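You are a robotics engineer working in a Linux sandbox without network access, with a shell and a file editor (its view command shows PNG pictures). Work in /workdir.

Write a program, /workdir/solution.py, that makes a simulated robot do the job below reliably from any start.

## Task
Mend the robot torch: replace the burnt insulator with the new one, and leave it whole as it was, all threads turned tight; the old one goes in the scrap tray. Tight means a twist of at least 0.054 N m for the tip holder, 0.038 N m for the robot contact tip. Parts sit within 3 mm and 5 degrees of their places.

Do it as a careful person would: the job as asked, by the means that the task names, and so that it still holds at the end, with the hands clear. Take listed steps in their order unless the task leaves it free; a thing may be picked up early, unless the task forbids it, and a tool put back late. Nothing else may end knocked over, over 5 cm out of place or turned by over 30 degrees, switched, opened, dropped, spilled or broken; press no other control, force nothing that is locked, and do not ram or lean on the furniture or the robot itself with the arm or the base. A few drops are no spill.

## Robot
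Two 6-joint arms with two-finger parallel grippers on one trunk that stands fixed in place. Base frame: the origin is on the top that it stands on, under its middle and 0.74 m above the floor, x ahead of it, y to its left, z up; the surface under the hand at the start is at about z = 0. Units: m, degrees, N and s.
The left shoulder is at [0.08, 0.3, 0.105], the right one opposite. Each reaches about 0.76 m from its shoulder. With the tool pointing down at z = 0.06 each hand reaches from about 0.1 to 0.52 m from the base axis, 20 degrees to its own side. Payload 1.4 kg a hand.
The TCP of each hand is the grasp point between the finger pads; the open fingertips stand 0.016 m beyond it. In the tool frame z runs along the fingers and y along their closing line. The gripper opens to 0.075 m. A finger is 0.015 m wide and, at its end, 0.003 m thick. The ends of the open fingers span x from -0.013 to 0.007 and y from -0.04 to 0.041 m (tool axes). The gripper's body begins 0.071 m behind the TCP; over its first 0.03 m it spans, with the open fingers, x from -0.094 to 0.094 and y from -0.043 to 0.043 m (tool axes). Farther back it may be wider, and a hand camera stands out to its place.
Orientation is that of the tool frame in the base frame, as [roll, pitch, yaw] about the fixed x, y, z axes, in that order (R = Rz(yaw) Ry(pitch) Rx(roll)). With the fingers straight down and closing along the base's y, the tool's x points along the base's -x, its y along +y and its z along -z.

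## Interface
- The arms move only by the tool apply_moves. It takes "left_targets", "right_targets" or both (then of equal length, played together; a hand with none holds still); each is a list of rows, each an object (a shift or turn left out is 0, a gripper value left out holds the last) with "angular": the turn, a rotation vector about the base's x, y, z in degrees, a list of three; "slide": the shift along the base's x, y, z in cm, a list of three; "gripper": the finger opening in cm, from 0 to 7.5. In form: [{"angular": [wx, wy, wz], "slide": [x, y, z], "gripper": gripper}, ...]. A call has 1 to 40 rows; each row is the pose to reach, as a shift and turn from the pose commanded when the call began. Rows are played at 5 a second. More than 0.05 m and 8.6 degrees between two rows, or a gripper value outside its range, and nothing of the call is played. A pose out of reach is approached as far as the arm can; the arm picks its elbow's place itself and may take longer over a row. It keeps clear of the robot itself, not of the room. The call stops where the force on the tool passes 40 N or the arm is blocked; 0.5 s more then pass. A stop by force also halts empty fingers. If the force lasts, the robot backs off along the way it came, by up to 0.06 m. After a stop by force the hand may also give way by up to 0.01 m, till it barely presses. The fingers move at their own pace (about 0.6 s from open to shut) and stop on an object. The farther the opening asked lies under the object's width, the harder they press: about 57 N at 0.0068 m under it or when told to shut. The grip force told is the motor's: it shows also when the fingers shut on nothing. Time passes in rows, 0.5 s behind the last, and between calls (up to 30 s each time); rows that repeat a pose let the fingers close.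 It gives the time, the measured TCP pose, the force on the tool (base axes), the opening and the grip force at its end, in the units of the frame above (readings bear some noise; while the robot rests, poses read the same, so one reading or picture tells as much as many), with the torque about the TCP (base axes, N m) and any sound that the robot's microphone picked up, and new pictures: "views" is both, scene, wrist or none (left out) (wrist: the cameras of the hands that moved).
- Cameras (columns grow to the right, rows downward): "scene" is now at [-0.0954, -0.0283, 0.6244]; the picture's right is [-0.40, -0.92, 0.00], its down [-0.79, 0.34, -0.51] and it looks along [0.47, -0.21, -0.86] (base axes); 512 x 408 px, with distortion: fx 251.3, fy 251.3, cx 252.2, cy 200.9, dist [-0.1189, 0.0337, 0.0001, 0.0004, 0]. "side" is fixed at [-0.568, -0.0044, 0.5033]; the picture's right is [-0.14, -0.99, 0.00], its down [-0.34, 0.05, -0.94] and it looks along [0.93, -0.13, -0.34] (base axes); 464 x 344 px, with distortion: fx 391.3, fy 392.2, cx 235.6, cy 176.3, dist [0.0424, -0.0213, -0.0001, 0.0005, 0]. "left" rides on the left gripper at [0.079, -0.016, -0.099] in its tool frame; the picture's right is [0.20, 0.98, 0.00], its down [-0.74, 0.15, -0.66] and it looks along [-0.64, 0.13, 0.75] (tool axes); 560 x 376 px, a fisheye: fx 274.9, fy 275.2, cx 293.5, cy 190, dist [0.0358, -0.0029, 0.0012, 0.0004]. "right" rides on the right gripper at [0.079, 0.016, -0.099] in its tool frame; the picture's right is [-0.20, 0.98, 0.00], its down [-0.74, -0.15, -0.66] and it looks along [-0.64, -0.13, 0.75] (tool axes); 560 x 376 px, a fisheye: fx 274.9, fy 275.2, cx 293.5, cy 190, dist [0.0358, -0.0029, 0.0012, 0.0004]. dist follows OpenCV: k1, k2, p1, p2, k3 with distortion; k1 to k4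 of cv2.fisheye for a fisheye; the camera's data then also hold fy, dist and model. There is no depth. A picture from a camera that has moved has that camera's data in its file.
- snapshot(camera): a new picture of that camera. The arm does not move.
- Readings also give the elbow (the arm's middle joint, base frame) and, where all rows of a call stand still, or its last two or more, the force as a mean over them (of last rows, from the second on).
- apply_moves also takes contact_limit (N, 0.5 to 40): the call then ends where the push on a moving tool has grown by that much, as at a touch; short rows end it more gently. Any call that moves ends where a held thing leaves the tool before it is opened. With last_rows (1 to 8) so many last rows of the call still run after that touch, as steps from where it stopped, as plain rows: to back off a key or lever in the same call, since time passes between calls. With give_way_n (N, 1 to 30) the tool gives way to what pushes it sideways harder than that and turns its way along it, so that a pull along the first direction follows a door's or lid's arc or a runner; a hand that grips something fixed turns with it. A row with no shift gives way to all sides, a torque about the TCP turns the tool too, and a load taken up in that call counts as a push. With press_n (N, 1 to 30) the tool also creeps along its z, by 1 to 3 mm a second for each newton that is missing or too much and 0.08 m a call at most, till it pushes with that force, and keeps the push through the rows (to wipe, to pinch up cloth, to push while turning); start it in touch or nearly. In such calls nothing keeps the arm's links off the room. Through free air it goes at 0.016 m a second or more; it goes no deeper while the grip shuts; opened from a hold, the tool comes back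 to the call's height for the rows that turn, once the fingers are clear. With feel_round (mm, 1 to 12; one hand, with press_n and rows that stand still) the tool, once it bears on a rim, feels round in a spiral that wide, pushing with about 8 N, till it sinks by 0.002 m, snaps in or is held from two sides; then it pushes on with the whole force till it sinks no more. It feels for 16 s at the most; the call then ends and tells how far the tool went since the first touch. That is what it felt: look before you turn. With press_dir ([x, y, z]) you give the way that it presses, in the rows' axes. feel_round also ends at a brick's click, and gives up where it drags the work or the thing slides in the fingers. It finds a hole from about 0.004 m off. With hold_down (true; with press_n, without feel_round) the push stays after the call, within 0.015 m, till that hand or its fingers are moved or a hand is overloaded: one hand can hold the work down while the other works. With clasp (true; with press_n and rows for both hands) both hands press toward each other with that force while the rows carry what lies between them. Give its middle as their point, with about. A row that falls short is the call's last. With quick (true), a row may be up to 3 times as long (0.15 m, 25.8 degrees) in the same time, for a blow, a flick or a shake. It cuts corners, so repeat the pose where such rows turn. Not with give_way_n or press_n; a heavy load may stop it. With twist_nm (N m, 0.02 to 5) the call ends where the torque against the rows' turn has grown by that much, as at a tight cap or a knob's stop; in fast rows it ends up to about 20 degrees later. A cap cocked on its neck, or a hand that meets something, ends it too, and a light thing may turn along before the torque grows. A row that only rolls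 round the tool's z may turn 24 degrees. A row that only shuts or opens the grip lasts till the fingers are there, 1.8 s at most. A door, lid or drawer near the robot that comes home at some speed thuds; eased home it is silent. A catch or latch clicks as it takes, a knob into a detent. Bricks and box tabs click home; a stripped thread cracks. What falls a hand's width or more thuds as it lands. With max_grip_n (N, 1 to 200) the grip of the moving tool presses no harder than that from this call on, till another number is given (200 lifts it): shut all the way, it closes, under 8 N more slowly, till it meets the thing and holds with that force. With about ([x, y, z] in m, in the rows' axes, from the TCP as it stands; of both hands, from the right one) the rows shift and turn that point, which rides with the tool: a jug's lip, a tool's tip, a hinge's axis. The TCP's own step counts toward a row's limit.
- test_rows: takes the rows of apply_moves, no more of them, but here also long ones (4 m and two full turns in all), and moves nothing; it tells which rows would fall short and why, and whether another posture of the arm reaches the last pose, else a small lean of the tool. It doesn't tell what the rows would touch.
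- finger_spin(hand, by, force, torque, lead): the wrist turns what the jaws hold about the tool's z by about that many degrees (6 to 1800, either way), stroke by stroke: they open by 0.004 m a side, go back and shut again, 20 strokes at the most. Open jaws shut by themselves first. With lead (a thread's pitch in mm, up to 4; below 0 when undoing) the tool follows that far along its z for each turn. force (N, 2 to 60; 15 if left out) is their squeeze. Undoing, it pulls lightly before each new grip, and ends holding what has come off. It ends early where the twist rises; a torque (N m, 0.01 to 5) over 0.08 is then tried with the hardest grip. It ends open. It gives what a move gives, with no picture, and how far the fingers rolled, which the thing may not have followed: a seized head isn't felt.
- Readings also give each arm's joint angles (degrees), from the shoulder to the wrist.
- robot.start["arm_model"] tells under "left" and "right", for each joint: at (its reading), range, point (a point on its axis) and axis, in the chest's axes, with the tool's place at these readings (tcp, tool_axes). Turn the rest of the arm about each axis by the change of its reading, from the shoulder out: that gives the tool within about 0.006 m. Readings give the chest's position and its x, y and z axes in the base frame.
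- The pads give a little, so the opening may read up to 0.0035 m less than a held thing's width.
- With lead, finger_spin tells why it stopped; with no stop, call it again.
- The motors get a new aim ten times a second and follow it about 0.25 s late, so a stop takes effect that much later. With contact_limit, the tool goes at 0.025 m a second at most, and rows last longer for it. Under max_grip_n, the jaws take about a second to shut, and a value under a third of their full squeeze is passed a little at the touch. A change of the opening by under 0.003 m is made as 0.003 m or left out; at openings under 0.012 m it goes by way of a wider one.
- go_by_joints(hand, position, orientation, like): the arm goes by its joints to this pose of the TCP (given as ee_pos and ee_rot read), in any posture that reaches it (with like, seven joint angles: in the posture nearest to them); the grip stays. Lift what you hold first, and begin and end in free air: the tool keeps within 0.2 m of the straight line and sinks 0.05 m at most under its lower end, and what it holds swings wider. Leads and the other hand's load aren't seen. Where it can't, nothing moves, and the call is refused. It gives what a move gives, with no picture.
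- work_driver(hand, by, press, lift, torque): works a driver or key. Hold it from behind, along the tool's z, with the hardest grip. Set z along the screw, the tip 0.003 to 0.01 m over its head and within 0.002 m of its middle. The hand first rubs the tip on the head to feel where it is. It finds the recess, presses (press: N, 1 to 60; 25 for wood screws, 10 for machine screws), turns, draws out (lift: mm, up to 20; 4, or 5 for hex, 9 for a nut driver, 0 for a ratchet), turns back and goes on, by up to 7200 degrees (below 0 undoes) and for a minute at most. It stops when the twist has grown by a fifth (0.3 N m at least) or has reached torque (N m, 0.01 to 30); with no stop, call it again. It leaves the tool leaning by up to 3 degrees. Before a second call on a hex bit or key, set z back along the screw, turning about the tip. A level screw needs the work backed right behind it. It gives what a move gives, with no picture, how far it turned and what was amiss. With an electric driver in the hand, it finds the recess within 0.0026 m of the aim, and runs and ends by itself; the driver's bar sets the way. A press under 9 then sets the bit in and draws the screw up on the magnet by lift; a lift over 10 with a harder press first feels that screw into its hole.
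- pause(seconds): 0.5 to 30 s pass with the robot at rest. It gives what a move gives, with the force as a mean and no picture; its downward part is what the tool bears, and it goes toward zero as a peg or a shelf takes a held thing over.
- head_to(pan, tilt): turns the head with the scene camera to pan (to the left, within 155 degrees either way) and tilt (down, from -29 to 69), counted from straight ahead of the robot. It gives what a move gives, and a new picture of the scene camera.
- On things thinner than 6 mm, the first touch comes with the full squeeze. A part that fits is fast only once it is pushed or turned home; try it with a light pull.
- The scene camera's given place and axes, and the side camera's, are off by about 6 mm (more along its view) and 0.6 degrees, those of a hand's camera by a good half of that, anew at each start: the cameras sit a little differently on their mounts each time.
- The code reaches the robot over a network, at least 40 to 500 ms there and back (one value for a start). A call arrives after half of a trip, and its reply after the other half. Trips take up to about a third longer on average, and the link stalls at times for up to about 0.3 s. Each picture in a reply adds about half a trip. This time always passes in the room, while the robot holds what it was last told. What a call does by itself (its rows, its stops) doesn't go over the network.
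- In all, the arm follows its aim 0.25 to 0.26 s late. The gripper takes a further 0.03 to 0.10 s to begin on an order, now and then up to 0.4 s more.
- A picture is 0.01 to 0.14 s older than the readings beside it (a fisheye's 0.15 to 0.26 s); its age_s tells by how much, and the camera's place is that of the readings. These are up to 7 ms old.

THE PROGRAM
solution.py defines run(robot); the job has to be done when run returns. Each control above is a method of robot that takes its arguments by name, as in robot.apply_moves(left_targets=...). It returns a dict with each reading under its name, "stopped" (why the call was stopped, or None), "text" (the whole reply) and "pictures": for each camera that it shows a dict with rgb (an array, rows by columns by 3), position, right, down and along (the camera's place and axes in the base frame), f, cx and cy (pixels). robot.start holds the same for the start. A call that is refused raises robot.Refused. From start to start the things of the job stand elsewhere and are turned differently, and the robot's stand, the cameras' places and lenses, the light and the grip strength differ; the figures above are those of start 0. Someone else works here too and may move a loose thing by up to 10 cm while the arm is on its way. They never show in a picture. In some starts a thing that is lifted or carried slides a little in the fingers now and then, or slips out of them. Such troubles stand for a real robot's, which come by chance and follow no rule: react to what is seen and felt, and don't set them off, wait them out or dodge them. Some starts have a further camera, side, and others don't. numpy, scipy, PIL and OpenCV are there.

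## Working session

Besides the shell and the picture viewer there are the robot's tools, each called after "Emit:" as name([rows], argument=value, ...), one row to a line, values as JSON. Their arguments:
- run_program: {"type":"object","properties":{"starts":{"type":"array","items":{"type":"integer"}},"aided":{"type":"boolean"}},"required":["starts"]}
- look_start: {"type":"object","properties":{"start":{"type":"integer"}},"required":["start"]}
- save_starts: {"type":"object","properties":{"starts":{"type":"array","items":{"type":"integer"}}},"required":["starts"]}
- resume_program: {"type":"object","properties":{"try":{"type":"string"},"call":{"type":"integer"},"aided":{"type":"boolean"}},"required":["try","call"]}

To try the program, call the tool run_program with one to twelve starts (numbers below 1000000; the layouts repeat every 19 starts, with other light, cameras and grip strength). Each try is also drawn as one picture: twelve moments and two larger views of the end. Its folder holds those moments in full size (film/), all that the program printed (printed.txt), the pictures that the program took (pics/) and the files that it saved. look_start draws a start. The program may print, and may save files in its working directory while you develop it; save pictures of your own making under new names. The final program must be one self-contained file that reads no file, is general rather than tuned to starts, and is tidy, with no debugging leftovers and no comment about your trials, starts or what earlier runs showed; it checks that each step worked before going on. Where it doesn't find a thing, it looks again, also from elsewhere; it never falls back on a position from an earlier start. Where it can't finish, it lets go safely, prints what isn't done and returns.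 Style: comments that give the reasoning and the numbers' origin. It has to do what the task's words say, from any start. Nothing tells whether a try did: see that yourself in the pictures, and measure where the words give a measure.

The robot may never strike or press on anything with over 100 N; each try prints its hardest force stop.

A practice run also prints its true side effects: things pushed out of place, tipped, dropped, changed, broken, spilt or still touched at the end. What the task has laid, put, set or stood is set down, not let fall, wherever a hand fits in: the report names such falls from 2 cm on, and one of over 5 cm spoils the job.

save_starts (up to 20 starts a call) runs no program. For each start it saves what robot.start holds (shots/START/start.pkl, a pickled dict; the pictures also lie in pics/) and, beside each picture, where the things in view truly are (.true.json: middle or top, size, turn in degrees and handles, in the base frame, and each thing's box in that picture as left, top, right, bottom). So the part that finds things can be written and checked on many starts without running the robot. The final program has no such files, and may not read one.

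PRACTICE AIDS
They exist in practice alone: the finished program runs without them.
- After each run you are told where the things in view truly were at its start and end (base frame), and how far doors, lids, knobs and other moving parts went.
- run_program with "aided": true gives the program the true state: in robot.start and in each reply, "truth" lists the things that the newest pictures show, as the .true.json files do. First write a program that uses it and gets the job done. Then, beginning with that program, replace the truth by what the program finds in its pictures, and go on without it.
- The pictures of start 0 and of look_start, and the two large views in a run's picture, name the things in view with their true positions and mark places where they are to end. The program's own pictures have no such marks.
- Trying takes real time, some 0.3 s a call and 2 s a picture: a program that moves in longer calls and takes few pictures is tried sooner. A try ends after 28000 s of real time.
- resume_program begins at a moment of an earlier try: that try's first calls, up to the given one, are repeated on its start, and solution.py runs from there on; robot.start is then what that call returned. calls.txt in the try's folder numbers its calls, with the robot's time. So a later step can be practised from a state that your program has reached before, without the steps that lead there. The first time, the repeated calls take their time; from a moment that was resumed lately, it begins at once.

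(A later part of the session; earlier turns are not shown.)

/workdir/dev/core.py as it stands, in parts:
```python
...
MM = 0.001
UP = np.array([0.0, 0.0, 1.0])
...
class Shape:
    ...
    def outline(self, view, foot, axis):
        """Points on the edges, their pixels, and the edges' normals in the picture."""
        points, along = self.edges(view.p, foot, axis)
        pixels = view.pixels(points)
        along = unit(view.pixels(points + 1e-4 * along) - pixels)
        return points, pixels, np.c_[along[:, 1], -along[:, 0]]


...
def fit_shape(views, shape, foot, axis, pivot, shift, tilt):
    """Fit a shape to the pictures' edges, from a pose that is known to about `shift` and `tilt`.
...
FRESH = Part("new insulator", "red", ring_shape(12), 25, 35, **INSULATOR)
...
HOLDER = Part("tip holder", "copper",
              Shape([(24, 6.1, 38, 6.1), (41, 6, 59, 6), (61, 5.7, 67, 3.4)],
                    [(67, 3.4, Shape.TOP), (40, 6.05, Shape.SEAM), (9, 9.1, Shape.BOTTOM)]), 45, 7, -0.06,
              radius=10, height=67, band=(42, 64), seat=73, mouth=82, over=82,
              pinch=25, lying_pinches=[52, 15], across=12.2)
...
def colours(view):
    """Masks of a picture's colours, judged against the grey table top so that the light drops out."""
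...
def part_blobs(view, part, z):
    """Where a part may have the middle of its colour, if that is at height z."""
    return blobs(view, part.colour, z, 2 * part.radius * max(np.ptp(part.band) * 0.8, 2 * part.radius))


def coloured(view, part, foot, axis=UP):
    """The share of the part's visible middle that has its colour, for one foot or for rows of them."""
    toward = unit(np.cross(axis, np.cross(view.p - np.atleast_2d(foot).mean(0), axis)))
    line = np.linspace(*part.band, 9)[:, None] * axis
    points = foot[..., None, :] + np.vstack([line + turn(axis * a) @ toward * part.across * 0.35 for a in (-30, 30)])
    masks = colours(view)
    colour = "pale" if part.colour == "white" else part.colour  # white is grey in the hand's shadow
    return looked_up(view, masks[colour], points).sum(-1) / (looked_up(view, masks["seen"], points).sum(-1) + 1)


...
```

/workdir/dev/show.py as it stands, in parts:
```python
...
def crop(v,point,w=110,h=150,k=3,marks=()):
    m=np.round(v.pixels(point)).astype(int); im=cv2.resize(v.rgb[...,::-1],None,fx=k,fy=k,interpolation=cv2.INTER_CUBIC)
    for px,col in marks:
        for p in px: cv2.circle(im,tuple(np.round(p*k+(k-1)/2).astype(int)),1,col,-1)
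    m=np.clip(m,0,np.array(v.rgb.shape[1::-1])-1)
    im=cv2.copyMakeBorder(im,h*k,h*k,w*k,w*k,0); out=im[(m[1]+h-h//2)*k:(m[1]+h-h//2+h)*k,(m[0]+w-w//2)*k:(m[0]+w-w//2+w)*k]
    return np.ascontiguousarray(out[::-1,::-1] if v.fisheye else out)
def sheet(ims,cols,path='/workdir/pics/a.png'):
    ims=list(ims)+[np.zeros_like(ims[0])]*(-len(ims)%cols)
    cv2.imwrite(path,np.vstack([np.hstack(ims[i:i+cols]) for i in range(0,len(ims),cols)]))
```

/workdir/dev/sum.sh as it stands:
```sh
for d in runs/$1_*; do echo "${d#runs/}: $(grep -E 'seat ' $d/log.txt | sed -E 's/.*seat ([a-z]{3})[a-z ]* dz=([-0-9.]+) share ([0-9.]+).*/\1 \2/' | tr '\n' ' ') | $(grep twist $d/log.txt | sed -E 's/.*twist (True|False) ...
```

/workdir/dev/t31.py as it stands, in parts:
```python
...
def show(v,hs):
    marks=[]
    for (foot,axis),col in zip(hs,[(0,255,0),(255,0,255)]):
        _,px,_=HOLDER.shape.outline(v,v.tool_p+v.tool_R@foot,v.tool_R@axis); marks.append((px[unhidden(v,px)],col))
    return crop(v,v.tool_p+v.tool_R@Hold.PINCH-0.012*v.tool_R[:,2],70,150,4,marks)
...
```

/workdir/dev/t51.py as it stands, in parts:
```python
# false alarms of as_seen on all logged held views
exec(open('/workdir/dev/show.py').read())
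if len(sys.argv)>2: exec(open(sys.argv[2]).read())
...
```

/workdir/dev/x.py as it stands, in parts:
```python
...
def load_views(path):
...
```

Emit:
run_program(starts=[505401,952388,907223,217946,373215,795889,307027,532938,449567,907065,574153,580910])

```text
start 505401: the program ran to its end; ended at 624 s after 295 calls; force stops 0; side effects: none; picture: runs/048_start505401/film.png
truly, at the start (base frame, m): new insulator middle [0.298, 0.248, 0.006], turned 111.0 degrees; long gas nozzle middle [0.384, 0.267, 0.095], turned -135.0 degrees; scrap top [0.215, 0.157, 0.004], turned -137.0 degrees; scrap tray middle [0.215, 0.157, 0.013], turned -137.0 degrees; leaflet middle [0.654, 0.124, 0.133], turned -155.0 degrees
truly, at the end (base frame, m): new insulator middle [0.384, 0.266, 0.076], turned 12.0 degrees; robot contact tip middle [0.384, 0.267, 0.123], turned 103.0 degrees; long gas nozzle middle [0.385, 0.267, 0.095], turned -138.0 degrees; burnt insulator middle [0.219, 0.156, 0.01], turned -171.0 degrees; scrap top [0.215, 0.157, 0.004], turned -137.0 degrees; scrap tray middle [0.215, 0.157, 0.013], turned -137.0 degrees; parts block middle [0.585, 0.391, 0.009], turned -101.0 degrees; leaflet middle [0.654, 0.124, 0.133], turned -155.0 degrees
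The torch is mended.

start 952388: the program ran to its end; ended at 667 s after 271 calls; force stops 0; side effects: none; picture: runs/048_start952388/film.png
truly, at the start (base frame, m): new insulator middle [0.057, -0.077, 0.006], turned 28.0 degrees; long gas nozzle middle [0.228, -0.111, 0.095], turned -45.0 degrees; scrap top [0.352, -0.304, 0.004], turned -77.0 degrees; scrap tray middle [0.352, -0.304, 0.013], turned -77.0 degrees; magnifying glass middle [0.133, 0.501, 0.009], turned -20.0 degrees; leaflet middle [0.477, 0.03, 0.133], turned -64.0 degrees; parts block middle [0.165, 0.014, 0.009], turned -24.0 degrees
truly, at the end (base frame, m): new insulator middle [0.228, -0.111, 0.076], turned -58.0 degrees; robot contact tip middle [0.228, -0.111, 0.123], turned 137.0 degrees; long gas nozzle middle [0.228, -0.111, 0.095], turned -45.0 degrees; burnt insulator middle [0.355, -0.302, 0.01], turned -80.0 degrees; scrap top [0.352, -0.304, 0.004], turned -77.0 degrees; parts block middle [0.165, 0.014, 0.009], turned -24.0 degrees; magnifying glass middle [0.133, 0.501, 0.009], turned -20.0 degrees; scrap tray middle [0.352, -0.304, 0.013], turned -77.0 degrees; leaflet middle [0.477, 0.03, 0.133], turned -64.0 degrees
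The torch is mended.

start 907223: the program ran to its end; ended at 624 s after 293 calls; force stops 0; side effects: none; picture: runs/048_start907223/film.png
truly, at the start (base frame, m): new insulator middle [0.226, -0.145, 0.006], turned -50.0 degrees; robot contact tip middle [0.299, -0.182, 0.123], turned -45.0 degrees; long gas nozzle middle [0.299, -0.182, 0.095], turned -45.0 degrees; scrap top [0.424, -0.428, 0.004], turned -16.0 degrees; scrap tray middle [0.424, -0.428, 0.013], turned -16.0 degrees; magnifying glass middle [0.204, 0.43, 0.009], turned -20.0 degrees; parts block middle [0.197, -0.04, 0.009], turned -61.0 degrees; leaflet middle [0.533, 0.031, 0.133], turned -38.0 degrees
truly, at the end (base frame, m): new insulator middle [0.299, -0.181, 0.076], turned -22.0 degrees; robot contact tip middle [0.299, -0.182, 0.123], turned 133.0 degrees; long gas nozzle middle [0.299, -0.181, 0.095], turned -47.0 degrees; burnt insulator middle [0.419, -0.428, 0.01], turned -151.0 degrees; scrap top [0.424, -0.428, 0.004], turned -16.0 degrees; magnifying glass middle [0.204, 0.43, 0.009], turned -20.0 degrees; parts block middle [0.197, -0.04, 0.009], turned -61.0 degrees; leaflet middle [0.533, 0.031, 0.133], turned -38.0 degrees; scrap tray middle [0.424, -0.428, 0.013], turned -16.0 degrees
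The torch is mended.

start 217946: the program ran to its end; ended at 651 s after 286 calls; force stops 0; side effects: none; picture: runs/048_start217946/film.png
truly, at the start (base frame, m): new insulator middle [0.452, 0.442, 0.006], turned 53.0 degrees; robot contact tip middle [0.384, 0.267, 0.123], turned -135.0 degrees; long gas nozzle middle [0.384, 0.267, 0.095], turned -135.0 degrees; scrap top [0.135, 0.113, 0.004], turned -167.0 degrees; leaflet middle [0.669, 0.098, 0.133], turned -133.0 degrees; scrap tray middle [0.135, 0.113, 0.013], turned -167.0 degrees; parts block middle [0.578, 0.379, 0.009], turned -109.0 degrees
truly, at the end (base frame, m): new insulator middle [0.384, 0.267, 0.076], turned 27.0 degrees; robot contact tip middle [0.384, 0.267, 0.123], turned 40.0 degrees; long gas nozzle middle [0.385, 0.267, 0.095], turned -141.0 degrees; burnt insulator middle [0.132, 0.119, 0.01], turned 157.0 degrees; scrap top [0.135, 0.113, 0.004], turned -167.0 degrees; parts block middle [0.578, 0.379, 0.009], turned -109.0 degrees; leaflet middle [0.669, 0.098, 0.133], turned -133.0 degrees; scrap tray middle [0.135, 0.113, 0.013], turned -167.0 degrees
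The torch is mended.

start 373215: the program ran to its end; ended at 766 s after 284 calls; force stops 0; side effects: none; picture: runs/048_start373215/film.png
truly, at the start (base frame, m): new insulator middle [0.321, -0.26, 0.006], turned 57.0 degrees; robot contact tip middle [0.334, -0.217, 0.123], turned -45.0 degrees; long gas nozzle middle [0.334, -0.217, 0.095], turned -45.0 degrees; scrap top [0.536, -0.404, 0.004], turned -67.0 degrees; magnifying glass middle [0.239, 0.395, 0.009], turned -20.0 degrees; scrap tray middle [0.536, -0.404, 0.013], turned -67.0 degrees; parts block middle [0.293, -0.079, 0.009], turned -15.0 degrees; leaflet middle [0.574, -0.08, 0.133], turned -50.0 degrees
truly, at the end (base frame, m): new insulator middle [0.321, -0.26, 0.006], turned 57.0 degrees; gas diffuser middle [0.239, -0.367, 0.009], turned -82.0 degrees; tip holder middle [0.242, -0.367, 0.029], turned 95.0 degrees; robot contact tip middle [0.242, -0.367, 0.058], turned 95.0 degrees; long gas nozzle middle [0.184, -0.028, 0.047], turned 144.0 degrees; burnt insulator middle [0.533, -0.387, 0.01], turned -73.0 degrees; scrap top [0.536, -0.404, 0.004], turned -67.0 degrees; magnifying glass middle [0.239, 0.395, 0.009], turned -20.0 degrees; parts block middle [0.293, -0.079, 0.009], turned -15.0 degrees; scrap tray middle [0.536, -0.404, 0.013], turned -67.0 degrees; leaflet middle [0.574, -0.08, 0.133], turned -50.0 degrees
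Trying again: the nozzle left the fingers.
Trying again: the nozzle is not standing.
Trying again: the new insulator has been moved.
Trying again: the new insulator has been moved.
Trying again: the new insulator has been moved.
Trying again: the new insulator has been moved.
Trying again: the new insulator has been moved.
Trying again: the new insulator has been moved.
Trying again: the new insulator has been moved.
Trying again: the new insulator has been moved.
Trying again: the new insulator has been moved.
Trying again: the new insulator has been moved.
Trying again: the new insulator has been moved.
Trying again: the new insulator has been moved.
Trying again: the new insulator has been moved.
Trying again: the new insulator has been moved.
Trying again: the new insulator has been moved.
Trying again: the new insulator has been moved.
Trying again: the new insulator has been moved.
Trying again: the new insulator has been moved.
Trying again: the new insulator has been moved.
Trying again: the new insulator has been moved.
Stopped: the step kept going astray. Not done: fit the new insulator; screw in the tip holder; tighten the contact tip; fit the diffuser; push on the nozzle.

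start 795889: the program ran to its end; ended at 714 s after 305 calls; force stops 0; side effects: none; picture: runs/048_start795889/film.png
truly, at the start (base frame, m): new insulator middle [0.321, -0.26, 0.006], turned 57.0 degrees; robot contact tip middle [0.334, -0.217, 0.123], turned -45.0 degrees; long gas nozzle middle [0.334, -0.217, 0.095], turned -45.0 degrees; scrap top [0.536, -0.404, 0.004], turned -67.0 degrees; magnifying glass middle [0.239, 0.395, 0.009], turned -20.0 degrees; scrap tray middle [0.536, -0.404, 0.013], turned -67.0 degrees; parts block middle [0.293, -0.079, 0.009], turned -15.0 degrees; leaflet middle [0.574, -0.08, 0.133], turned -50.0 degrees
truly, at the end (base frame, m): new insulator middle [0.335, -0.218, 0.076], turned 48.0 degrees; robot contact tip middle [0.334, -0.217, 0.123], turned 132.0 degrees; long gas nozzle middle [0.335, -0.217, 0.095], turned -52.0 degrees; burnt insulator middle [0.545, -0.405, 0.01], turned -43.0 degrees; scrap top [0.536, -0.404, 0.004], turned -67.0 degrees; magnifying glass middle [0.239, 0.395, 0.009], turned -20.0 degrees; parts block middle [0.293, -0.079, 0.009], turned -15.0 degrees; leaflet middle [0.574, -0.08, 0.133], turned -50.0 degrees; scrap tray middle [0.536, -0.404, 0.013], turned -67.0 degrees
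Trying again: the nozzle has slid in the fingers.
Trying again: the nozzle needs a better hold.
The torch is mended.

start 307027: the program ran to its end; ended at 643 s after 283 calls; force stops 0; side effects: none; picture: runs/048_start307027/film.png
truly, at the start (base frame, m): new insulator middle [0.409, 0.187, 0.006], turned -14.0 degrees; long gas nozzle middle [0.384, 0.267, 0.095], turned -135.0 degrees; scrap top [0.206, 0.085, 0.004], turned -147.0 degrees; scrap tray middle [0.206, 0.085, 0.013], turned -147.0 degrees; parts block middle [0.524, 0.314, 0.009], turned -153.0 degrees; leaflet middle [0.676, 0.115, 0.133], turned -123.0 degrees
truly, at the end (base frame, m): new insulator middle [0.384, 0.267, 0.076], turned -32.0 degrees; robot contact tip middle [0.384, 0.267, 0.123], turned 43.0 degrees; long gas nozzle middle [0.384, 0.267, 0.095], turned -140.0 degrees; burnt insulator middle [0.208, 0.083, 0.01], turned 174.0 degrees; scrap top [0.206, 0.085, 0.004], turned -147.0 degrees; parts block middle [0.524, 0.314, 0.009], turned -153.0 degrees; scrap tray middle [0.206, 0.085, 0.013], turned -147.0 degrees; leaflet middle [0.676, 0.115, 0.133], turned -123.0 degrees
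The torch is mended.

start 532938: the program ran to its end; ended at 657 s after 276 calls; force stops 0; side effects: none; picture: runs/048_start532938/film.png
truly, at the start (base frame, m): new insulator middle [0.111, -0.095, 0.006], turned 81.0 degrees; robot contact tip middle [0.299, -0.182, 0.123], turned -45.0 degrees; long gas nozzle middle [0.299, -0.182, 0.095], turned -45.0 degrees; scrap top [0.417, -0.367, 0.004], turned -76.0 degrees; scrap tray middle [0.417, -0.367, 0.013], turned -76.0 degrees; magnifying glass middle [0.204, 0.43, 0.009], turned -20.0 degrees; parts block middle [0.293, -0.062, 0.009], turned -15.0 degrees; leaflet middle [0.475, 0.037, 0.133], turned -45.0 degrees
truly, at the end (base frame, m): new insulator middle [0.299, -0.182, 0.076], turned 31.0 degrees; robot contact tip middle [0.299, -0.182, 0.123], turned 135.0 degrees; long gas nozzle middle [0.299, -0.182, 0.095], turned -45.0 degrees; burnt insulator middle [0.417, -0.363, 0.01], turned -68.0 degrees; scrap top [0.417, -0.367, 0.004], turned -76.0 degrees; magnifying glass middle [0.204, 0.43, 0.009], turned -20.0 degrees; parts block middle [0.293, -0.062, 0.009], turned -15.0 degrees; scrap tray middle [0.417, -0.367, 0.013], turned -76.0 degrees; leaflet middle [0.475, 0.037, 0.133], turned -45.0 degrees
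The torch is mended.

start 449567: the program ran to its end; ended at 666 s after 297 calls; force stops 0; side effects: none; picture: runs/048_start449567/film.png
truly, at the start (base frame, m): new insulator middle [0.28, 0.241, 0.006], turned -105.0 degrees; robot contact tip middle [0.313, 0.196, 0.123], turned -135.0 degrees; long gas nozzle middle [0.313, 0.196, 0.095], turned -135.0 degrees; scrap top [0.147, 0.137, 0.004], turned -112.0 degrees; parts block middle [0.484, 0.141, 0.009], turned -134.0 degrees; scrap tray middle [0.147, 0.137, 0.013], turned -112.0 degrees; leaflet middle [0.528, -0.051, 0.133], turned -137.0 degrees
truly, at the end (base frame, m): new insulator middle [0.313, 0.196, 0.076], turned -70.0 degrees; robot contact tip middle [0.313, 0.196, 0.123], turned 55.0 degrees; long gas nozzle middle [0.314, 0.196, 0.095], turned -133.0 degrees; burnt insulator middle [0.147, 0.139, 0.01], turned -132.0 degrees; scrap top [0.147, 0.137, 0.004], turned -112.0 degrees; parts block middle [0.484, 0.141, 0.009], turned -134.0 degrees; scrap tray middle [0.147, 0.137, 0.013], turned -112.0 degrees; leaflet middle [0.528, -0.051, 0.133], turned -137.0 degrees
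Trying again: the tip holder has slid in the fingers.
Trying again: the tip holder left the fingers.
Trying again: the tip holder has been moved.
The torch is mended.

start 907065: the program ran to its end; ended at 659 s after 297 calls; force stops 0; side effects: none; picture: runs/048_start907065/film.png
truly, at the start (base frame, m): new insulator middle [0.293, 0.084, 0.006], turned -115.0 degrees; robot contact tip middle [0.313, 0.196, 0.123], turned -135.0 degrees; long gas nozzle middle [0.313, 0.196, 0.095], turned -135.0 degrees; scrap top [0.206, 0.021, 0.004], turned -126.0 degrees; parts block middle [0.515, 0.363, 0.009], turned -168.0 degrees; leaflet middle [0.569, 0.032, 0.133], turned -146.0 degrees; scrap tray middle [0.206, 0.021, 0.013], turned -126.0 degrees
truly, at the end (base frame, m): new insulator middle [0.313, 0.196, 0.076], turned -154.0 degrees; robot contact tip middle [0.313, 0.196, 0.123], turned 46.0 degrees; long gas nozzle middle [0.314, 0.196, 0.095], turned -131.0 degrees; burnt insulator middle [0.209, 0.018, 0.01], turned -144.0 degrees; scrap top [0.206, 0.021, 0.004], turned -126.0 degrees; scrap tray middle [0.206, 0.021, 0.013], turned -126.0 degrees; leaflet middle [0.569, 0.032, 0.133], turned -146.0 degrees; parts block middle [0.515, 0.363, 0.009], turned -168.0 degrees
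The torch is mended.

start 574153: the program ran to its end; ended at 680 s after 290 calls; force stops 0; side effects: none; picture: runs/048_start574153/film.png
truly, at the start (base frame, m): new insulator middle [0.226, -0.145, 0.006], turned -50.0 degrees; robot contact tip middle [0.299, -0.182, 0.123], turned -45.0 degrees; long gas nozzle middle [0.299, -0.182, 0.095], turned -45.0 degrees; scrap top [0.424, -0.428, 0.004], turned -16.0 degrees; scrap tray middle [0.424, -0.428, 0.013], turned -16.0 degrees; magnifying glass middle [0.204, 0.43, 0.009], turned -20.0 degrees; parts block middle [0.197, -0.04, 0.009], turned -61.0 degrees; leaflet middle [0.533, 0.031, 0.133], turned -38.0 degrees
truly, at the end (base frame, m): new insulator middle [0.299, -0.182, 0.076], turned -16.0 degrees; robot contact tip middle [0.299, -0.182, 0.123], turned 133.0 degrees; long gas nozzle middle [0.299, -0.182, 0.095], turned -47.0 degrees; burnt insulator middle [0.418, -0.426, 0.01], turned -152.0 degrees; scrap top [0.424, -0.428, 0.004], turned -16.0 degrees; magnifying glass middle [0.204, 0.43, 0.009], turned -20.0 degrees; parts block middle [0.197, -0.04, 0.009], turned -61.0 degrees; leaflet middle [0.533, 0.031, 0.133], turned -38.0 degrees; scrap tray middle [0.424, -0.428, 0.013], turned -16.0 degrees
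The torch is mended.

start 580910: the program ran to its end; ended at 543 s after 235 calls; force stops 0; side effects: none; picture: runs/048_start580910/film.png
truly, at the start (base frame, m): new insulator middle [0.164, -0.002, 0.006], turned -40.0 degrees; robot contact tip middle [0.299, -0.182, 0.123], turned -45.0 degrees; long gas nozzle middle [0.299, -0.182, 0.095], turned -45.0 degrees; scrap top [0.383, -0.119, 0.004], turned -124.0 degrees; scrap tray middle [0.383, -0.119, 0.013], turned -124.0 degrees; parts block middle [0.257, 0.037, 0.009], turned -40.0 degrees; magnifying glass middle [0.204, 0.43, 0.009], turned -20.0 degrees; leaflet middle [0.617, -0.059, 0.133], turned -49.0 degrees
truly, at the end (base frame, m): new insulator middle [0.299, -0.182, 0.076], turned -84.0 degrees; gas diffuser middle [0.168, -0.149, 0.009], turned 29.0 degrees; tip holder middle [0.33, -0.14, 0.023], turned -166.0 degrees; robot contact tip middle [0.358, -0.142, 0.013], turned -166.0 degrees; long gas nozzle middle [0.417, -0.315, 0.047], turned -33.0 degrees; burnt insulator middle [0.384, -0.119, 0.01], turned -116.0 degrees; scrap top [0.383, -0.119, 0.004], turned -124.0 degrees; parts block middle [0.257, 0.037, 0.009], turned -40.0 degrees; magnifying glass middle [0.204, 0.43, 0.009], turned -20.0 degrees; scrap tray middle [0.383, -0.119, 0.013], turned -124.0 degrees; leaflet middle [0.617, -0.059, 0.133], turned -49.0 degrees
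Trying again: the nozzle left the fingers.
Trying again: the nozzle is not standing.
Trying again: the tip holder has slid in the fingers.
Trying again: the tip holder is not on the torch.
Stopped: the tip holder was not found. Not done: screw in the tip holder; tighten the contact tip; fit the diffuser; push on the nozzle.
```

```bash
cd /workdir; bash dev/sum.sh 048 | cut -c1-120; sed -n '1,3p;/^5 fit/,$p' runs/048_start373215/log.txt | head -12 | cut -c1-170; grep "^5" runs/048_start373215/sights.txt | head -12; echo; sed -n '2p;/^6 screw/,$p' runs/048_start580910/log.txt | cut -c1-190; cat dev/show.py | head -40
```

```text
048_start217946: new 0.3 tip 3.3 tip -0.9 dif 1.3 noz 0.5  | True True  | pecks 1 1 1 1 1 
048_start307027: new 0.0 tip 3.5 tip -0.3 dif -1.4 noz 0.6  | True True  | pecks 1 2 1 1 1 
048_start373215:  |  | pecks 1 
048_start449567: new 1.5 tip 4.0 tip 0.2 dif -0.2 noz 0.7  | True True  | pecks 1 1 1 1 1 
048_start505401: new -2.6 tip 4.5 tip -0.3 dif 3.2 noz 1.1  | True True  | pecks 1 1 1 1 1 
048_start532938: new 0.5 tip 3.7 tip 0.5 dif 0.9 noz 0.5  | True True  | pecks 1 1 1 1 1 
048_start574153: new -0.2 tip 3.5 tip 0.0 dif 0.6 noz 0.4  | True True  | pecks 1 1 1 1 1 
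048_start580910: new -0.5 tip 5.0 tip 1.9 tip 3.5 tip 3.5  |  | pecks 1 1 1 
048_start795889: new 1.5 tip 4.1 tip -0.4 dif 0.7 noz 1.1  | True True  | pecks 1 1 1 1 1 
048_start907065: new -2.5 tip 3.5 tip -0.3 dif -0.3 noz 0.7  | True True  | pecks 1 1 1 1 1 
048_start907223: new 1.0 tip 3.8 tip -0.2 dif 0.1 noz 0.5  | True True  | pecks 1 1 1 1 1 
048_start952388: new 0.8 tip 3.6 tip -0.2 dif -0.4 noz -0.4  | True True  | pecks 1 1 1 1 1 
0 find the torch (call 0, real 0s)
  [27|42s] offset [-0.    0.28 -0.73 -2.19  2.63 -3.55] mount [-1.8  -1.91  3.5  -0.2  -0.27 -0.24] torch [ 325.9  -208.04    0.  ] None cloud 218
1 take off the nozzle (call 27, real 75s)
5 fit the new insulator (call 162, real 615s)
  [166|386s] inspect new insulator at [ 314.37 -250.63    6.  ] -> foot [ 312.47 -249.84    0.  ] axis [-0. -0.  1.] share 0.80
>>> Trying again: the new insulator has been moved.
  [172|405s] inspect new insulator at [ 312.47 -249.84    6.  ] -> foot [ 312.62 -251.32    0.  ] axis [-0. -0.  1.] share 0.84
>>> Trying again: the new insulator has been moved.
  [178|424s] inspect new insulator at [ 312.62 -251.32    6.  ] -> foot [ 312.99 -251.31    0.  ] axis [-0. -0.  1.] share 0.85
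>>> Trying again: the new insulator has been moved.
  [184|444s] inspect new insulator at [ 312.99 -251.31    6.  ] -> foot [ 312.68 -251.27    0.  ] axis [-0. -0.  1.] share 0.82
>>> Trying again: the new insulator has been moved.
5 inspect new_insulator 0.83
5 inspect new_insulator 0.91
5 reach_for new_insulator 0.83
5 reach_for new_insulator 0.91
5 reach_for new_insulator 0.00
5 inspect new_insulator 0.82
5 inspect new_insulator 0.92
5 reach_for new_insulator 0.82
5 reach_for new_insulator 0.92
5 reach_for new_insulator 0.00
5 inspect new_insulator 0.91
5 inspect new_insulator 0.91

  [27|45s] offset [ 0.    0.23  0.01  2.24 -1.    3.16] mount [ 5.7  -0.84 -2.91 -0.35  0.02 -0.26] torch [ 300.11 -167.6     0.  ] None cloud 137
6 screw in the tip holder (call 186, real 696s)
  [190|441s] inspect tip holder at [ 168.09 -133.1    61.9 ] -> foot [ 168.66 -134.84    8.9 ] axis [-0. -0.  1.] share 0.75
  [194|448s] grip tip holder w=11.5 lean 6.0 tilt 0 yaw 45 at [ 168.8  -134.39    9.6 ]
  [196|451s] hold tip holder d=[-0.36 -0.12  1.8 ] a=[ 0.07 -3.42] s=0.72 | wide d=[-1.55 -0.38  3.45] a=[-0.44 -3.  ] s=0.80
  [198|456s] hold tip holder d=[ 0.15 -0.06  0.46] a=[ 1.02 -0.38] s=0.40 | wide d=[-1.69 -0.25  3.76] a=[-0.62 -2.6 ] s=0.80 CHANGED
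>>> Trying again: the tip holder has slid in the fingers.
  [200|460s] hold tip holder d=[-0.17 -0.11  0.78] a=[-0.2   1.36] s=0.75
  [206|470s] let go at [ 300.3  -167.26   78.92] r=0.26
  [206|470s] pecks 1: (0.4 0.1 2.8) dz=1.9
  [208|472s] seat tip holder dz=5.0 share 0.00
  [210|477s] seat tip holder dz=1.9 share 0.00
>>> Trying again: the tip holder is not on the torch.
  [212|481s] seat tip holder dz=3.5 share 0.00
  [212|481s] inspect tip holder at [ 300.11 -167.6    53.  ] -> no
  [217|490s] seat tip holder dz=3.5 share 0.00
  [217|490s] inspect tip holder at [ 300.11 -167.6    53.  ] -> no
Traceback (most recent call last):
  File "solution.py", line 2133, in h
  File "solution.py", line 2125, in g
  File "solution.py", line 1971, in shift
  File "solution.py", line 1434, in locate
<run_path>.Trouble: the tip holder was not found

>>> Stopped: the tip holder was not found. Not done: screw in the tip holder; tighten the contact tip; fit the diffuser; push on the nozzle.
end real 885s cpu 25s mem 256MB
import sys; sys.path.insert(0,'/workdir/dev')
exec(open('/workdir/dev/core.py').read()); exec(open('/workdir/dev/x.py').read())
def crop(v,point,w=110,h=150,k=3,marks=()):
    m=np.round(v.pixels(point)).astype(int); im=cv2.resize(v.rgb[...,::-1],None,fx=k,fy=k,interpolation=cv2.INTER_CUBIC)
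    for px,col in marks:
        for p in px: cv2.circle(im,tuple(np.round(p*k+(k-1)/2).astype(int)),1,col,-1)
    m=np.clip(m,0,np.array(v.rgb.shape[1::-1])-1)
    im=cv2.copyMakeBorder(im,h*k,h*k,w*k,w*k,0); out=im[(m[1]+h-h//2)*k:(m[1]+h-h//2+h)*k,(m[0]+w-w//2)*k:(m[0]+w-w//2+w)*k]
    return np.ascontiguousarray(out[::-1,::-1] if v.fisheye else out)
def sheet(ims,cols,path='/workdir/pics/a.png'):
    ims=list(ims)+[np.zeros_like(ims[0])]*(-len(ims)%cols)
    cv2.imwrite(path,np.vstack([np.hstack(ims[i:i+cols]) for i in range(0,len(ims),cols)]))
```

```bash
cd /workdir && cat > dev/t20.py <<'E'
exec(open('/workdir/dev/show.py').read())
A={v.n:v for v in load_views('runs/048_start373215/all.views')}
B={v.n:v for v in load_views('runs/048_start580910/all.views')}
print([n for n in A if 160<n<180],[n for n in B if n>185])
ims=[]
f=np.array([312.6,-251.3,0])*MM
for n in (164,166,168):
    v=A[n]; px=FRESH.shape.outline(v,f,UP)[1]
    ims.append(crop(v,f,130,130,2,[(px,(0,255,0))]))
v=A[168]; print('coloured',coloured(v,FRESH,f),fit_shape([v],FRESH.shape,f,UP,FRESH.pinch,(3,3,.6),.01), v.p*1000)
m=colours(v); 
for k in ('red','seen'):
    w=copy.copy(v); w.rgb=np.dstack([m[k]*255]*3).astype(np.uint8); ims.append(crop(w,f,130,130,2))
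t=np.array([300.1,-167.6,100])*MM
for n in (196,198,200,208,210,212,214,217,219,221):
    if n in B:
        v=B[n]; im=crop(v,t if n>198 else v.tool_p,130,130,2); cv2.putText(im,str(n),(4,16),0,0.5,(0,255,255),1); ims.append(im)
sheet(ims,5)
E
python3 dev/t20.py
```

```text
[162, 164, 166, 168, 170, 172, 174, 176, 178] [186, 188, 190, 192, 196, 198, 200, 208, 210, 212, 217, 219, 222, 226, 229, 232]
coloured 0.0 (array([ 0.31, -0.25, -0.  ]), array([ 0., -0.,  1.]), np.float64(0.4153846153846154)) [ 335.33 -185.79  136.49]
```

View /workdir/pics/a.png

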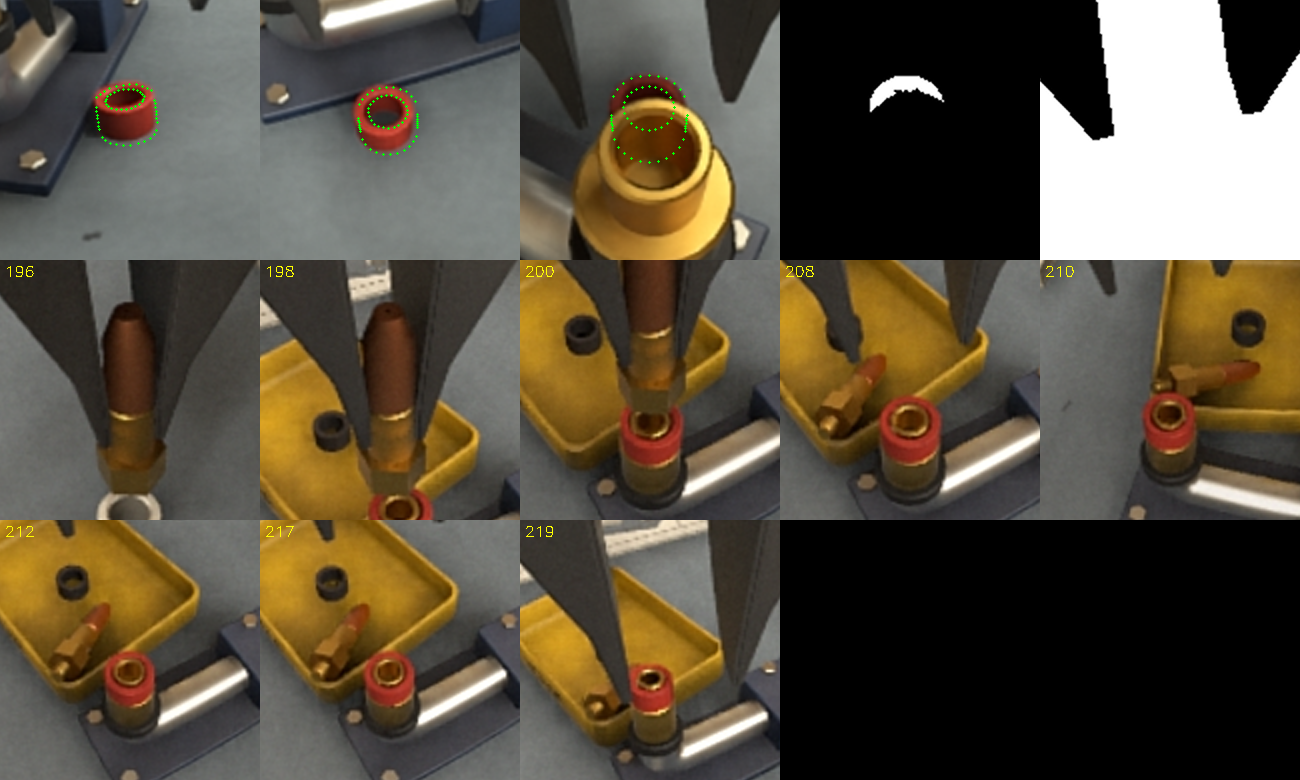

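```bash
cd /workdir && ls -t dev | head -20 | tr '\n' ' '; grep -l as_seen dev/*.py; cat > dev/t21.py <<'E'
exec(open('/workdir/dev/show.py').read())
B={v.n:v for v in load_views('runs/048_start580910/all.views')}
ims=[]; t=np.array([358+1,-142+14,13])*MM
for n in (208,210,217,219,222,226):
    v=B[n]; m=colours(v); ims.append(crop(v,t,110,100,2))
    print(n,[ (p*1000).round() for p in part_blobs(v,HOLDER,0.03)][:4])
for n in (208,210,217,219,222,226):
    v=B[n]; m=colours(v); w=copy.copy(v); w.rgb=np.dstack([m['copper']*255,m['yellow']*255,m['table']*255]).astype(np.uint8); ims.append(crop(w,t,110,100,2))
sheet(ims,6)
E
python3 dev/t21.py; grep -h CHANGED runs/0{28,35,37,39,45,47,48}*/log.txt | sed -E 's/^ +\[[0-9|s]+\] hold //' | cut -c1-150
```

```text
t20.py core.py e9.py p15.py p14.py t52.py p13.py t51.py cmp.sh mk.py t50.py held2.views t49.py t48.py t47.py t46.py t45.py replay.py e13.py x.py dev/core.py
dev/mock.py
dev/t30.py
dev/t31.py
dev/t33.py
dev/t34.py
dev/t48.py
dev/t50.py
dev/t51.py
dev/x.py
208 [array([ 325., -158.,   30.])]
210 [array([ 312., -146.,   30.]), array([ 353., -134.,   30.])]
217 [array([ 322., -158.,   30.]), array([ 350., -131.,   30.])]
219 [array([ 341., -151.,   30.])]
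222 [array([-257., -102.,   30.])]
226 []
nozzle d=[0.33 0.1  0.16] a=[0.02 2.06] s=0.35 | wide d=[ 3.54 -0.2  17.11] a=[ 0.09 -1.95] s=0.91 CHANGED
nozzle d=[1.31 0.21 4.07] a=[-0.15  0.9 ] s=0.38 | wide d=[ 3.56  0.13 15.95] a=[ 0.07 -0.59] s=0.90 CHANGED
nozzle d=[ 0.04 -0.17  1.51] a=[-0.44  0.94] s=0.61 | wide d=[ 1.97 -0.13  7.14] a=[-0.04  0.68] s=0.89 CHANGED
burnt insulator d=[ 0.17 -0.02 -0.36] a=[0.15 0.8 ] s=0.37 | wide d=[-1.14 -0.22  4.88] a=[-0.05 -4.43] s=0.79 CHANGED
tip holder d=[-0.38  0.02 -0.88] a=[ 2.12 -3.35] s=0.26 | wide d=[-2.56 -0.22 11.34] a=[-0.98  1.59] s=0.74 CHANGED
tip holder d=[-0.72 -0.21 -1.85] a=[-1.46  1.74] s=0.00 | wide d=[-1.75  0.37 20.36] a=[  0.15 -11.33] s=0.70 CHANGED
burnt insulator d=[-0.65 -0.13  1.2 ] a=[-0.88  1.68] s=0.00 | wide d=[ 1.4  -0.02 -2.05] a=[ -0.81 -34.46] s=0.35 CHANGED
burnt insulator d=[ 0.38 -0.02 -0.31] a=[-0.29  1.19] s=0.34 | wide d=[-1.1  -0.17  3.56] a=[-0.04 29.03] s=0.72 CHANGED
nozzle d=[ 0.42  0.3  -0.36] a=[-0.68  0.74] s=0.29 | wide d=[ 5.26  0.33 18.37] a=[-0.85 -0.66] s=0.91 CHANGED
nozzle d=[1.19 0.3  0.49] a=[0.36 2.1 ] s=0.29 | wide d=[ 5.28  0.08 12.6 ] a=[ 0.09 -0.78] s=0.92 CHANGED
nozzle d=[ 0.71  0.13 -0.38] a=[0.34 1.46] s=0.21 | wide d=[ 4.43  0.03 12.46] a=[ 0.19 -0.71] s=0.94 CHANGED
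tip holder d=[-0.9   0.25  0.1 ] a=[-0.15 -0.18] s=0.34 | wide d=[-2.1   0.11  2.6 ] a=[ 2.61 -4.9 ] s=0.67 CHANGED
nozzle d=[ 1.31 -0.16  3.41] a=[-0.13  0.3 ] s=0.88 CHANGED
tip holder d=[ 0.6  -0.02  2.41] a=[-0.38  0.86] s=0.32 | wide d=[ 0.14 -0.51 22.78] a=[0.62 0.29] s=0.72 CHANGED
tip holder d=[0.33 0.14 0.94] a=[-0.96 -0.07] s=0.27 | wide d=[-0.18  0.13 16.06] a=[1.03 1.63] s=0.74 CHANGED
tip holder d=[ 0.15 -0.06  0.46] a=[ 1.02 -0.38] s=0.40 | wide d=[-1.69 -0.25  3.76] a=[-0.62 -2.6 ] s=0.80 CHANGED
nozzle d=[-0.39 -0.04  0.92] a=[-0.71 -1.58] s=0.31 | wide d=[ 3.2  0.1 21.9] a=[-0.5  -3.46] s=0.89 CHANGEDgrep: runs/037*/log.txt: No such file or directory
```

View /workdir/pics/a.png

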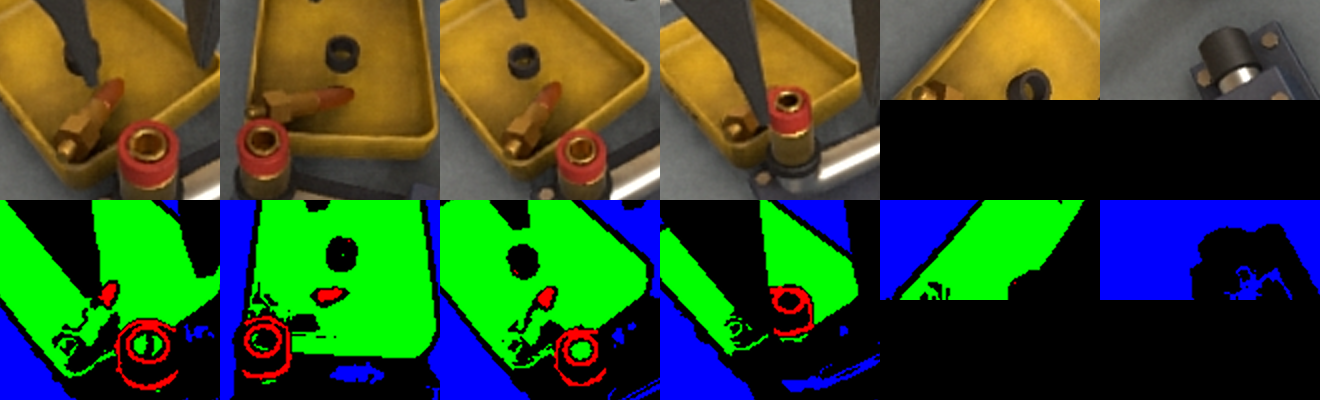

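```bash
cd /workdir && cat dev/t51.py; echo ----; cat dev/t50.py; echo ---; cat dev/mk.py; cat dev/cmp.sh; ls -la dev/*.views; sed -n '/^def fit_shape/,$p' src/d_shape.py
```

```text
# false alarms of as_seen on all logged held views
exec(open('/workdir/dev/show.py').read())
if len(sys.argv)>2: exec(open(sys.argv[2]).read())
import glob,re,collections
def ang(a): return np.degrees(np.arctan2(-a[0],-a[2]))
N=collections.Counter(); S=collections.defaultdict(list)
for f in sorted(glob.glob('runs/*/all.views'))[int(sys.argv[1])::2]:
    name=f.split('/')[1]
    if int(name[:3])<26: continue
    lines={int(m[1]):l for l in open(f.replace('all.views','log.txt')) for m in [re.match(r'  \[(\d+)\|\d+s\] hold ',l)] if m}
    for v in load_views(f):
        if getattr(v,'held',None) and v.n in lines and 'CHANGED' not in lines[v.n]:
            part=PARTS[v.held[0]]; h=Hold(part,v.held[2],v.held[3]); FITS.clear(); r=h.as_seen(v); N[part.name]+=1; S[part.name].append(FITS[0][2])
            if r is not h: print('  alarm',name,v.n,part.name,'lean %.0f pinch %.0f->%.0f swing %.0f sound %d'%(h.lean,h.pinch*1e3,r.pinch*1e3,ang(r.axis)-ang(h.axis),r.sound),flush=True)
print(dict(N),{k:np.percentile(v,[2,50]).round(2).tolist() for k,v in S.items()})
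----
# as_seen on simulated and real slides of the holder: how often is the answer wrong?
exec(open('/workdir/dev/show.py').read())
if len(sys.argv)>2: exec(open(sys.argv[2]).read())
V=load_views('dev/held2.views'); rng=np.random.default_rng(int(sys.argv[1]))
def ang(a): return np.degrees(np.arctan2(-a[0],-a[2]))
res=[]
plain=[v for v in V if v.held[0]=='tip holder' and 'CHANGED' not in v.line and abs(v.held[1])<40]
for v in plain[int(sys.argv[1])::4]:
    true=Hold(HOLDER,v.held[2],v.held[3]); s=rng.uniform(6,16)*MM
    prior=Hold(HOLDER,true.foot+true.axis*s,true.axis)
    r=prior.as_seen(v); res.append((ang(r.axis)-ang(true.axis),norm(r.foot-true.foot)*1e3,r is prior))
    if abs(res[-1][0])>7 or res[-1][1]>5: print('  sim',v.run,v.n,'slide %.0f swing %.0f foot %.1f same %d'%(s*1e3,*res[-1]))
res=np.array(res); print('sim n',len(res),'wrong',((abs(res[:,0])>7)|(res[:,1]>5)).sum(),'swing sd %.1f'%res[:,0].std(),'foot median %.1f'%np.median(res[:,1]))
for v in [v for v in V if 'CHANGED' in v.line][int(sys.argv[1])::2]:
    part=PARTS[v.held[0]]; h=Hold(part,v.held[2],v.held[3]); r=h.as_seen(v)
    print('  real',v.run,v.n,part.name[:6],'pinch %.0f->%.0f swing %.0f tilt %.0f'%(h.pinch*1e3,r.pinch*1e3,ang(r.axis)-ang(h.axis),angle_between(v.tool_R@r.axis,UP)),'true',v.line.split()[-1] if '*' in v.line else '-')
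---
import sys
def variant(path,tone=None,prior=None,extra=()):
    s=open('/workdir/src/f_hold.py').read()
    if tone:
        s=s.replace("    view.p, view.R = at, axes\n","""    view.p, view.R = at, axes
    view.__dict__.pop("gradients", None)
    rgb = cv2.GaussianBlur(view.rgb.astype(np.float32), (0, 0), 0.6)
    x = rgb / np.percentile(rgb[::4, ::4].mean(2), 75)
    r, g, b = np.moveaxis(%s, 2, 0)
    view.tones = np.dstack([(r + g + b) / 3, %s * (r - g), %s * 0.7 * ((r + g) / 2 - b)]).astype(np.float32)
"""%(tone[0],tone[1],tone[1]))
    if prior:
        s=s.replace("return 0.004 * angle_between(axis, self.axis) + 0.015 * aside / MM",
          "return (0.004 if part.height - (pivot - foot) @ axis < 22 * MM else %s) * angle_between(axis, self.axis) + %s * aside / MM"%prior)
    for a,b in extra:
        assert a in s,a
        s=s.replace(a,b)
    open(path,'w').write(s)
for v in "$@"; do
(OMP_NUM_THREADS=1 python3 dev/t50.py 0 /tmp/$v.py > /tmp/$v.0 & OMP_NUM_THREADS=1 python3 dev/t50.py 1 /tmp/$v.py > /tmp/$v.1; wait); echo "$v: $(cat /tmp/$v.0 /tmp/$v.1 | grep '^sim' | tr '\n' '|') big $(cat /tmp/$v.0 /tmp/$v.1 | awk '/^  sim/ && ($7>8||$7<-8||$9>8)' | wc -l)"
done
-rw-r--r-- 1 agent agent 204031755 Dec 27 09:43 dev/held.views
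-rw-r--r-- 1 agent agent 369695764 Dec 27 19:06 dev/held2.views
def fit_shape(views, shape, foot, axis, pivot, shift, tilt):
    """Fit a shape to the pictures' edges, from a pose that is known to about `shift` and `tilt`.

    `shift` is in mm along x, y and z, at the height `pivot` on the axis; `tilt` is in degrees.
    Returns foot, axis, and the share of the visible outline that was found on an edge.
    """
    spread, x = np.array([*shift, tilt, tilt, tilt], float), np.zeros(6)

    def placed():
        new = turn(x[3:]) @ axis
        return foot + x[:3] * MM + (axis - new) * pivot, new

    for reach in (4, 3, 2, 2, 1.5):
        H, g, found, shown = np.diag(spread ** -2), -x / spread ** 2, 0, 0
        for view in views:
            points, pixels, normals = shape.outline(view, *placed())
            offset, strength = find_edges(view, pixels, normals, reach)
            arms = points - foot - x[:3] * MM - axis * pivot
            J = slopes(lambda y: view.pixels(points + y[:3] * MM + np.cross(np.radians(y[3:]), arms)),
                       np.zeros(6), 1e-3)[1]
            J = np.einsum("nd,ndk->nk", normals, J)
            seen = unhidden(view, pixels)
            # Neighbouring samples err alike, so each counts as good to a pixel rather than to a third of one.
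            weight = seen * np.clip(strength / 0.05 - 0.3, 0, 1) / (1 + (offset / (reach / 3)) ** 2)
            H += J.T @ (J * weight[:, None])
            g += J.T @ (offset * weight)
            found, shown = found + (seen & (strength > 0.02) & (np.abs(offset) < 1)).sum(), shown + seen.sum()
        x += np.linalg.solve(H, g)
    return *placed(), found / (shown + 5)
```

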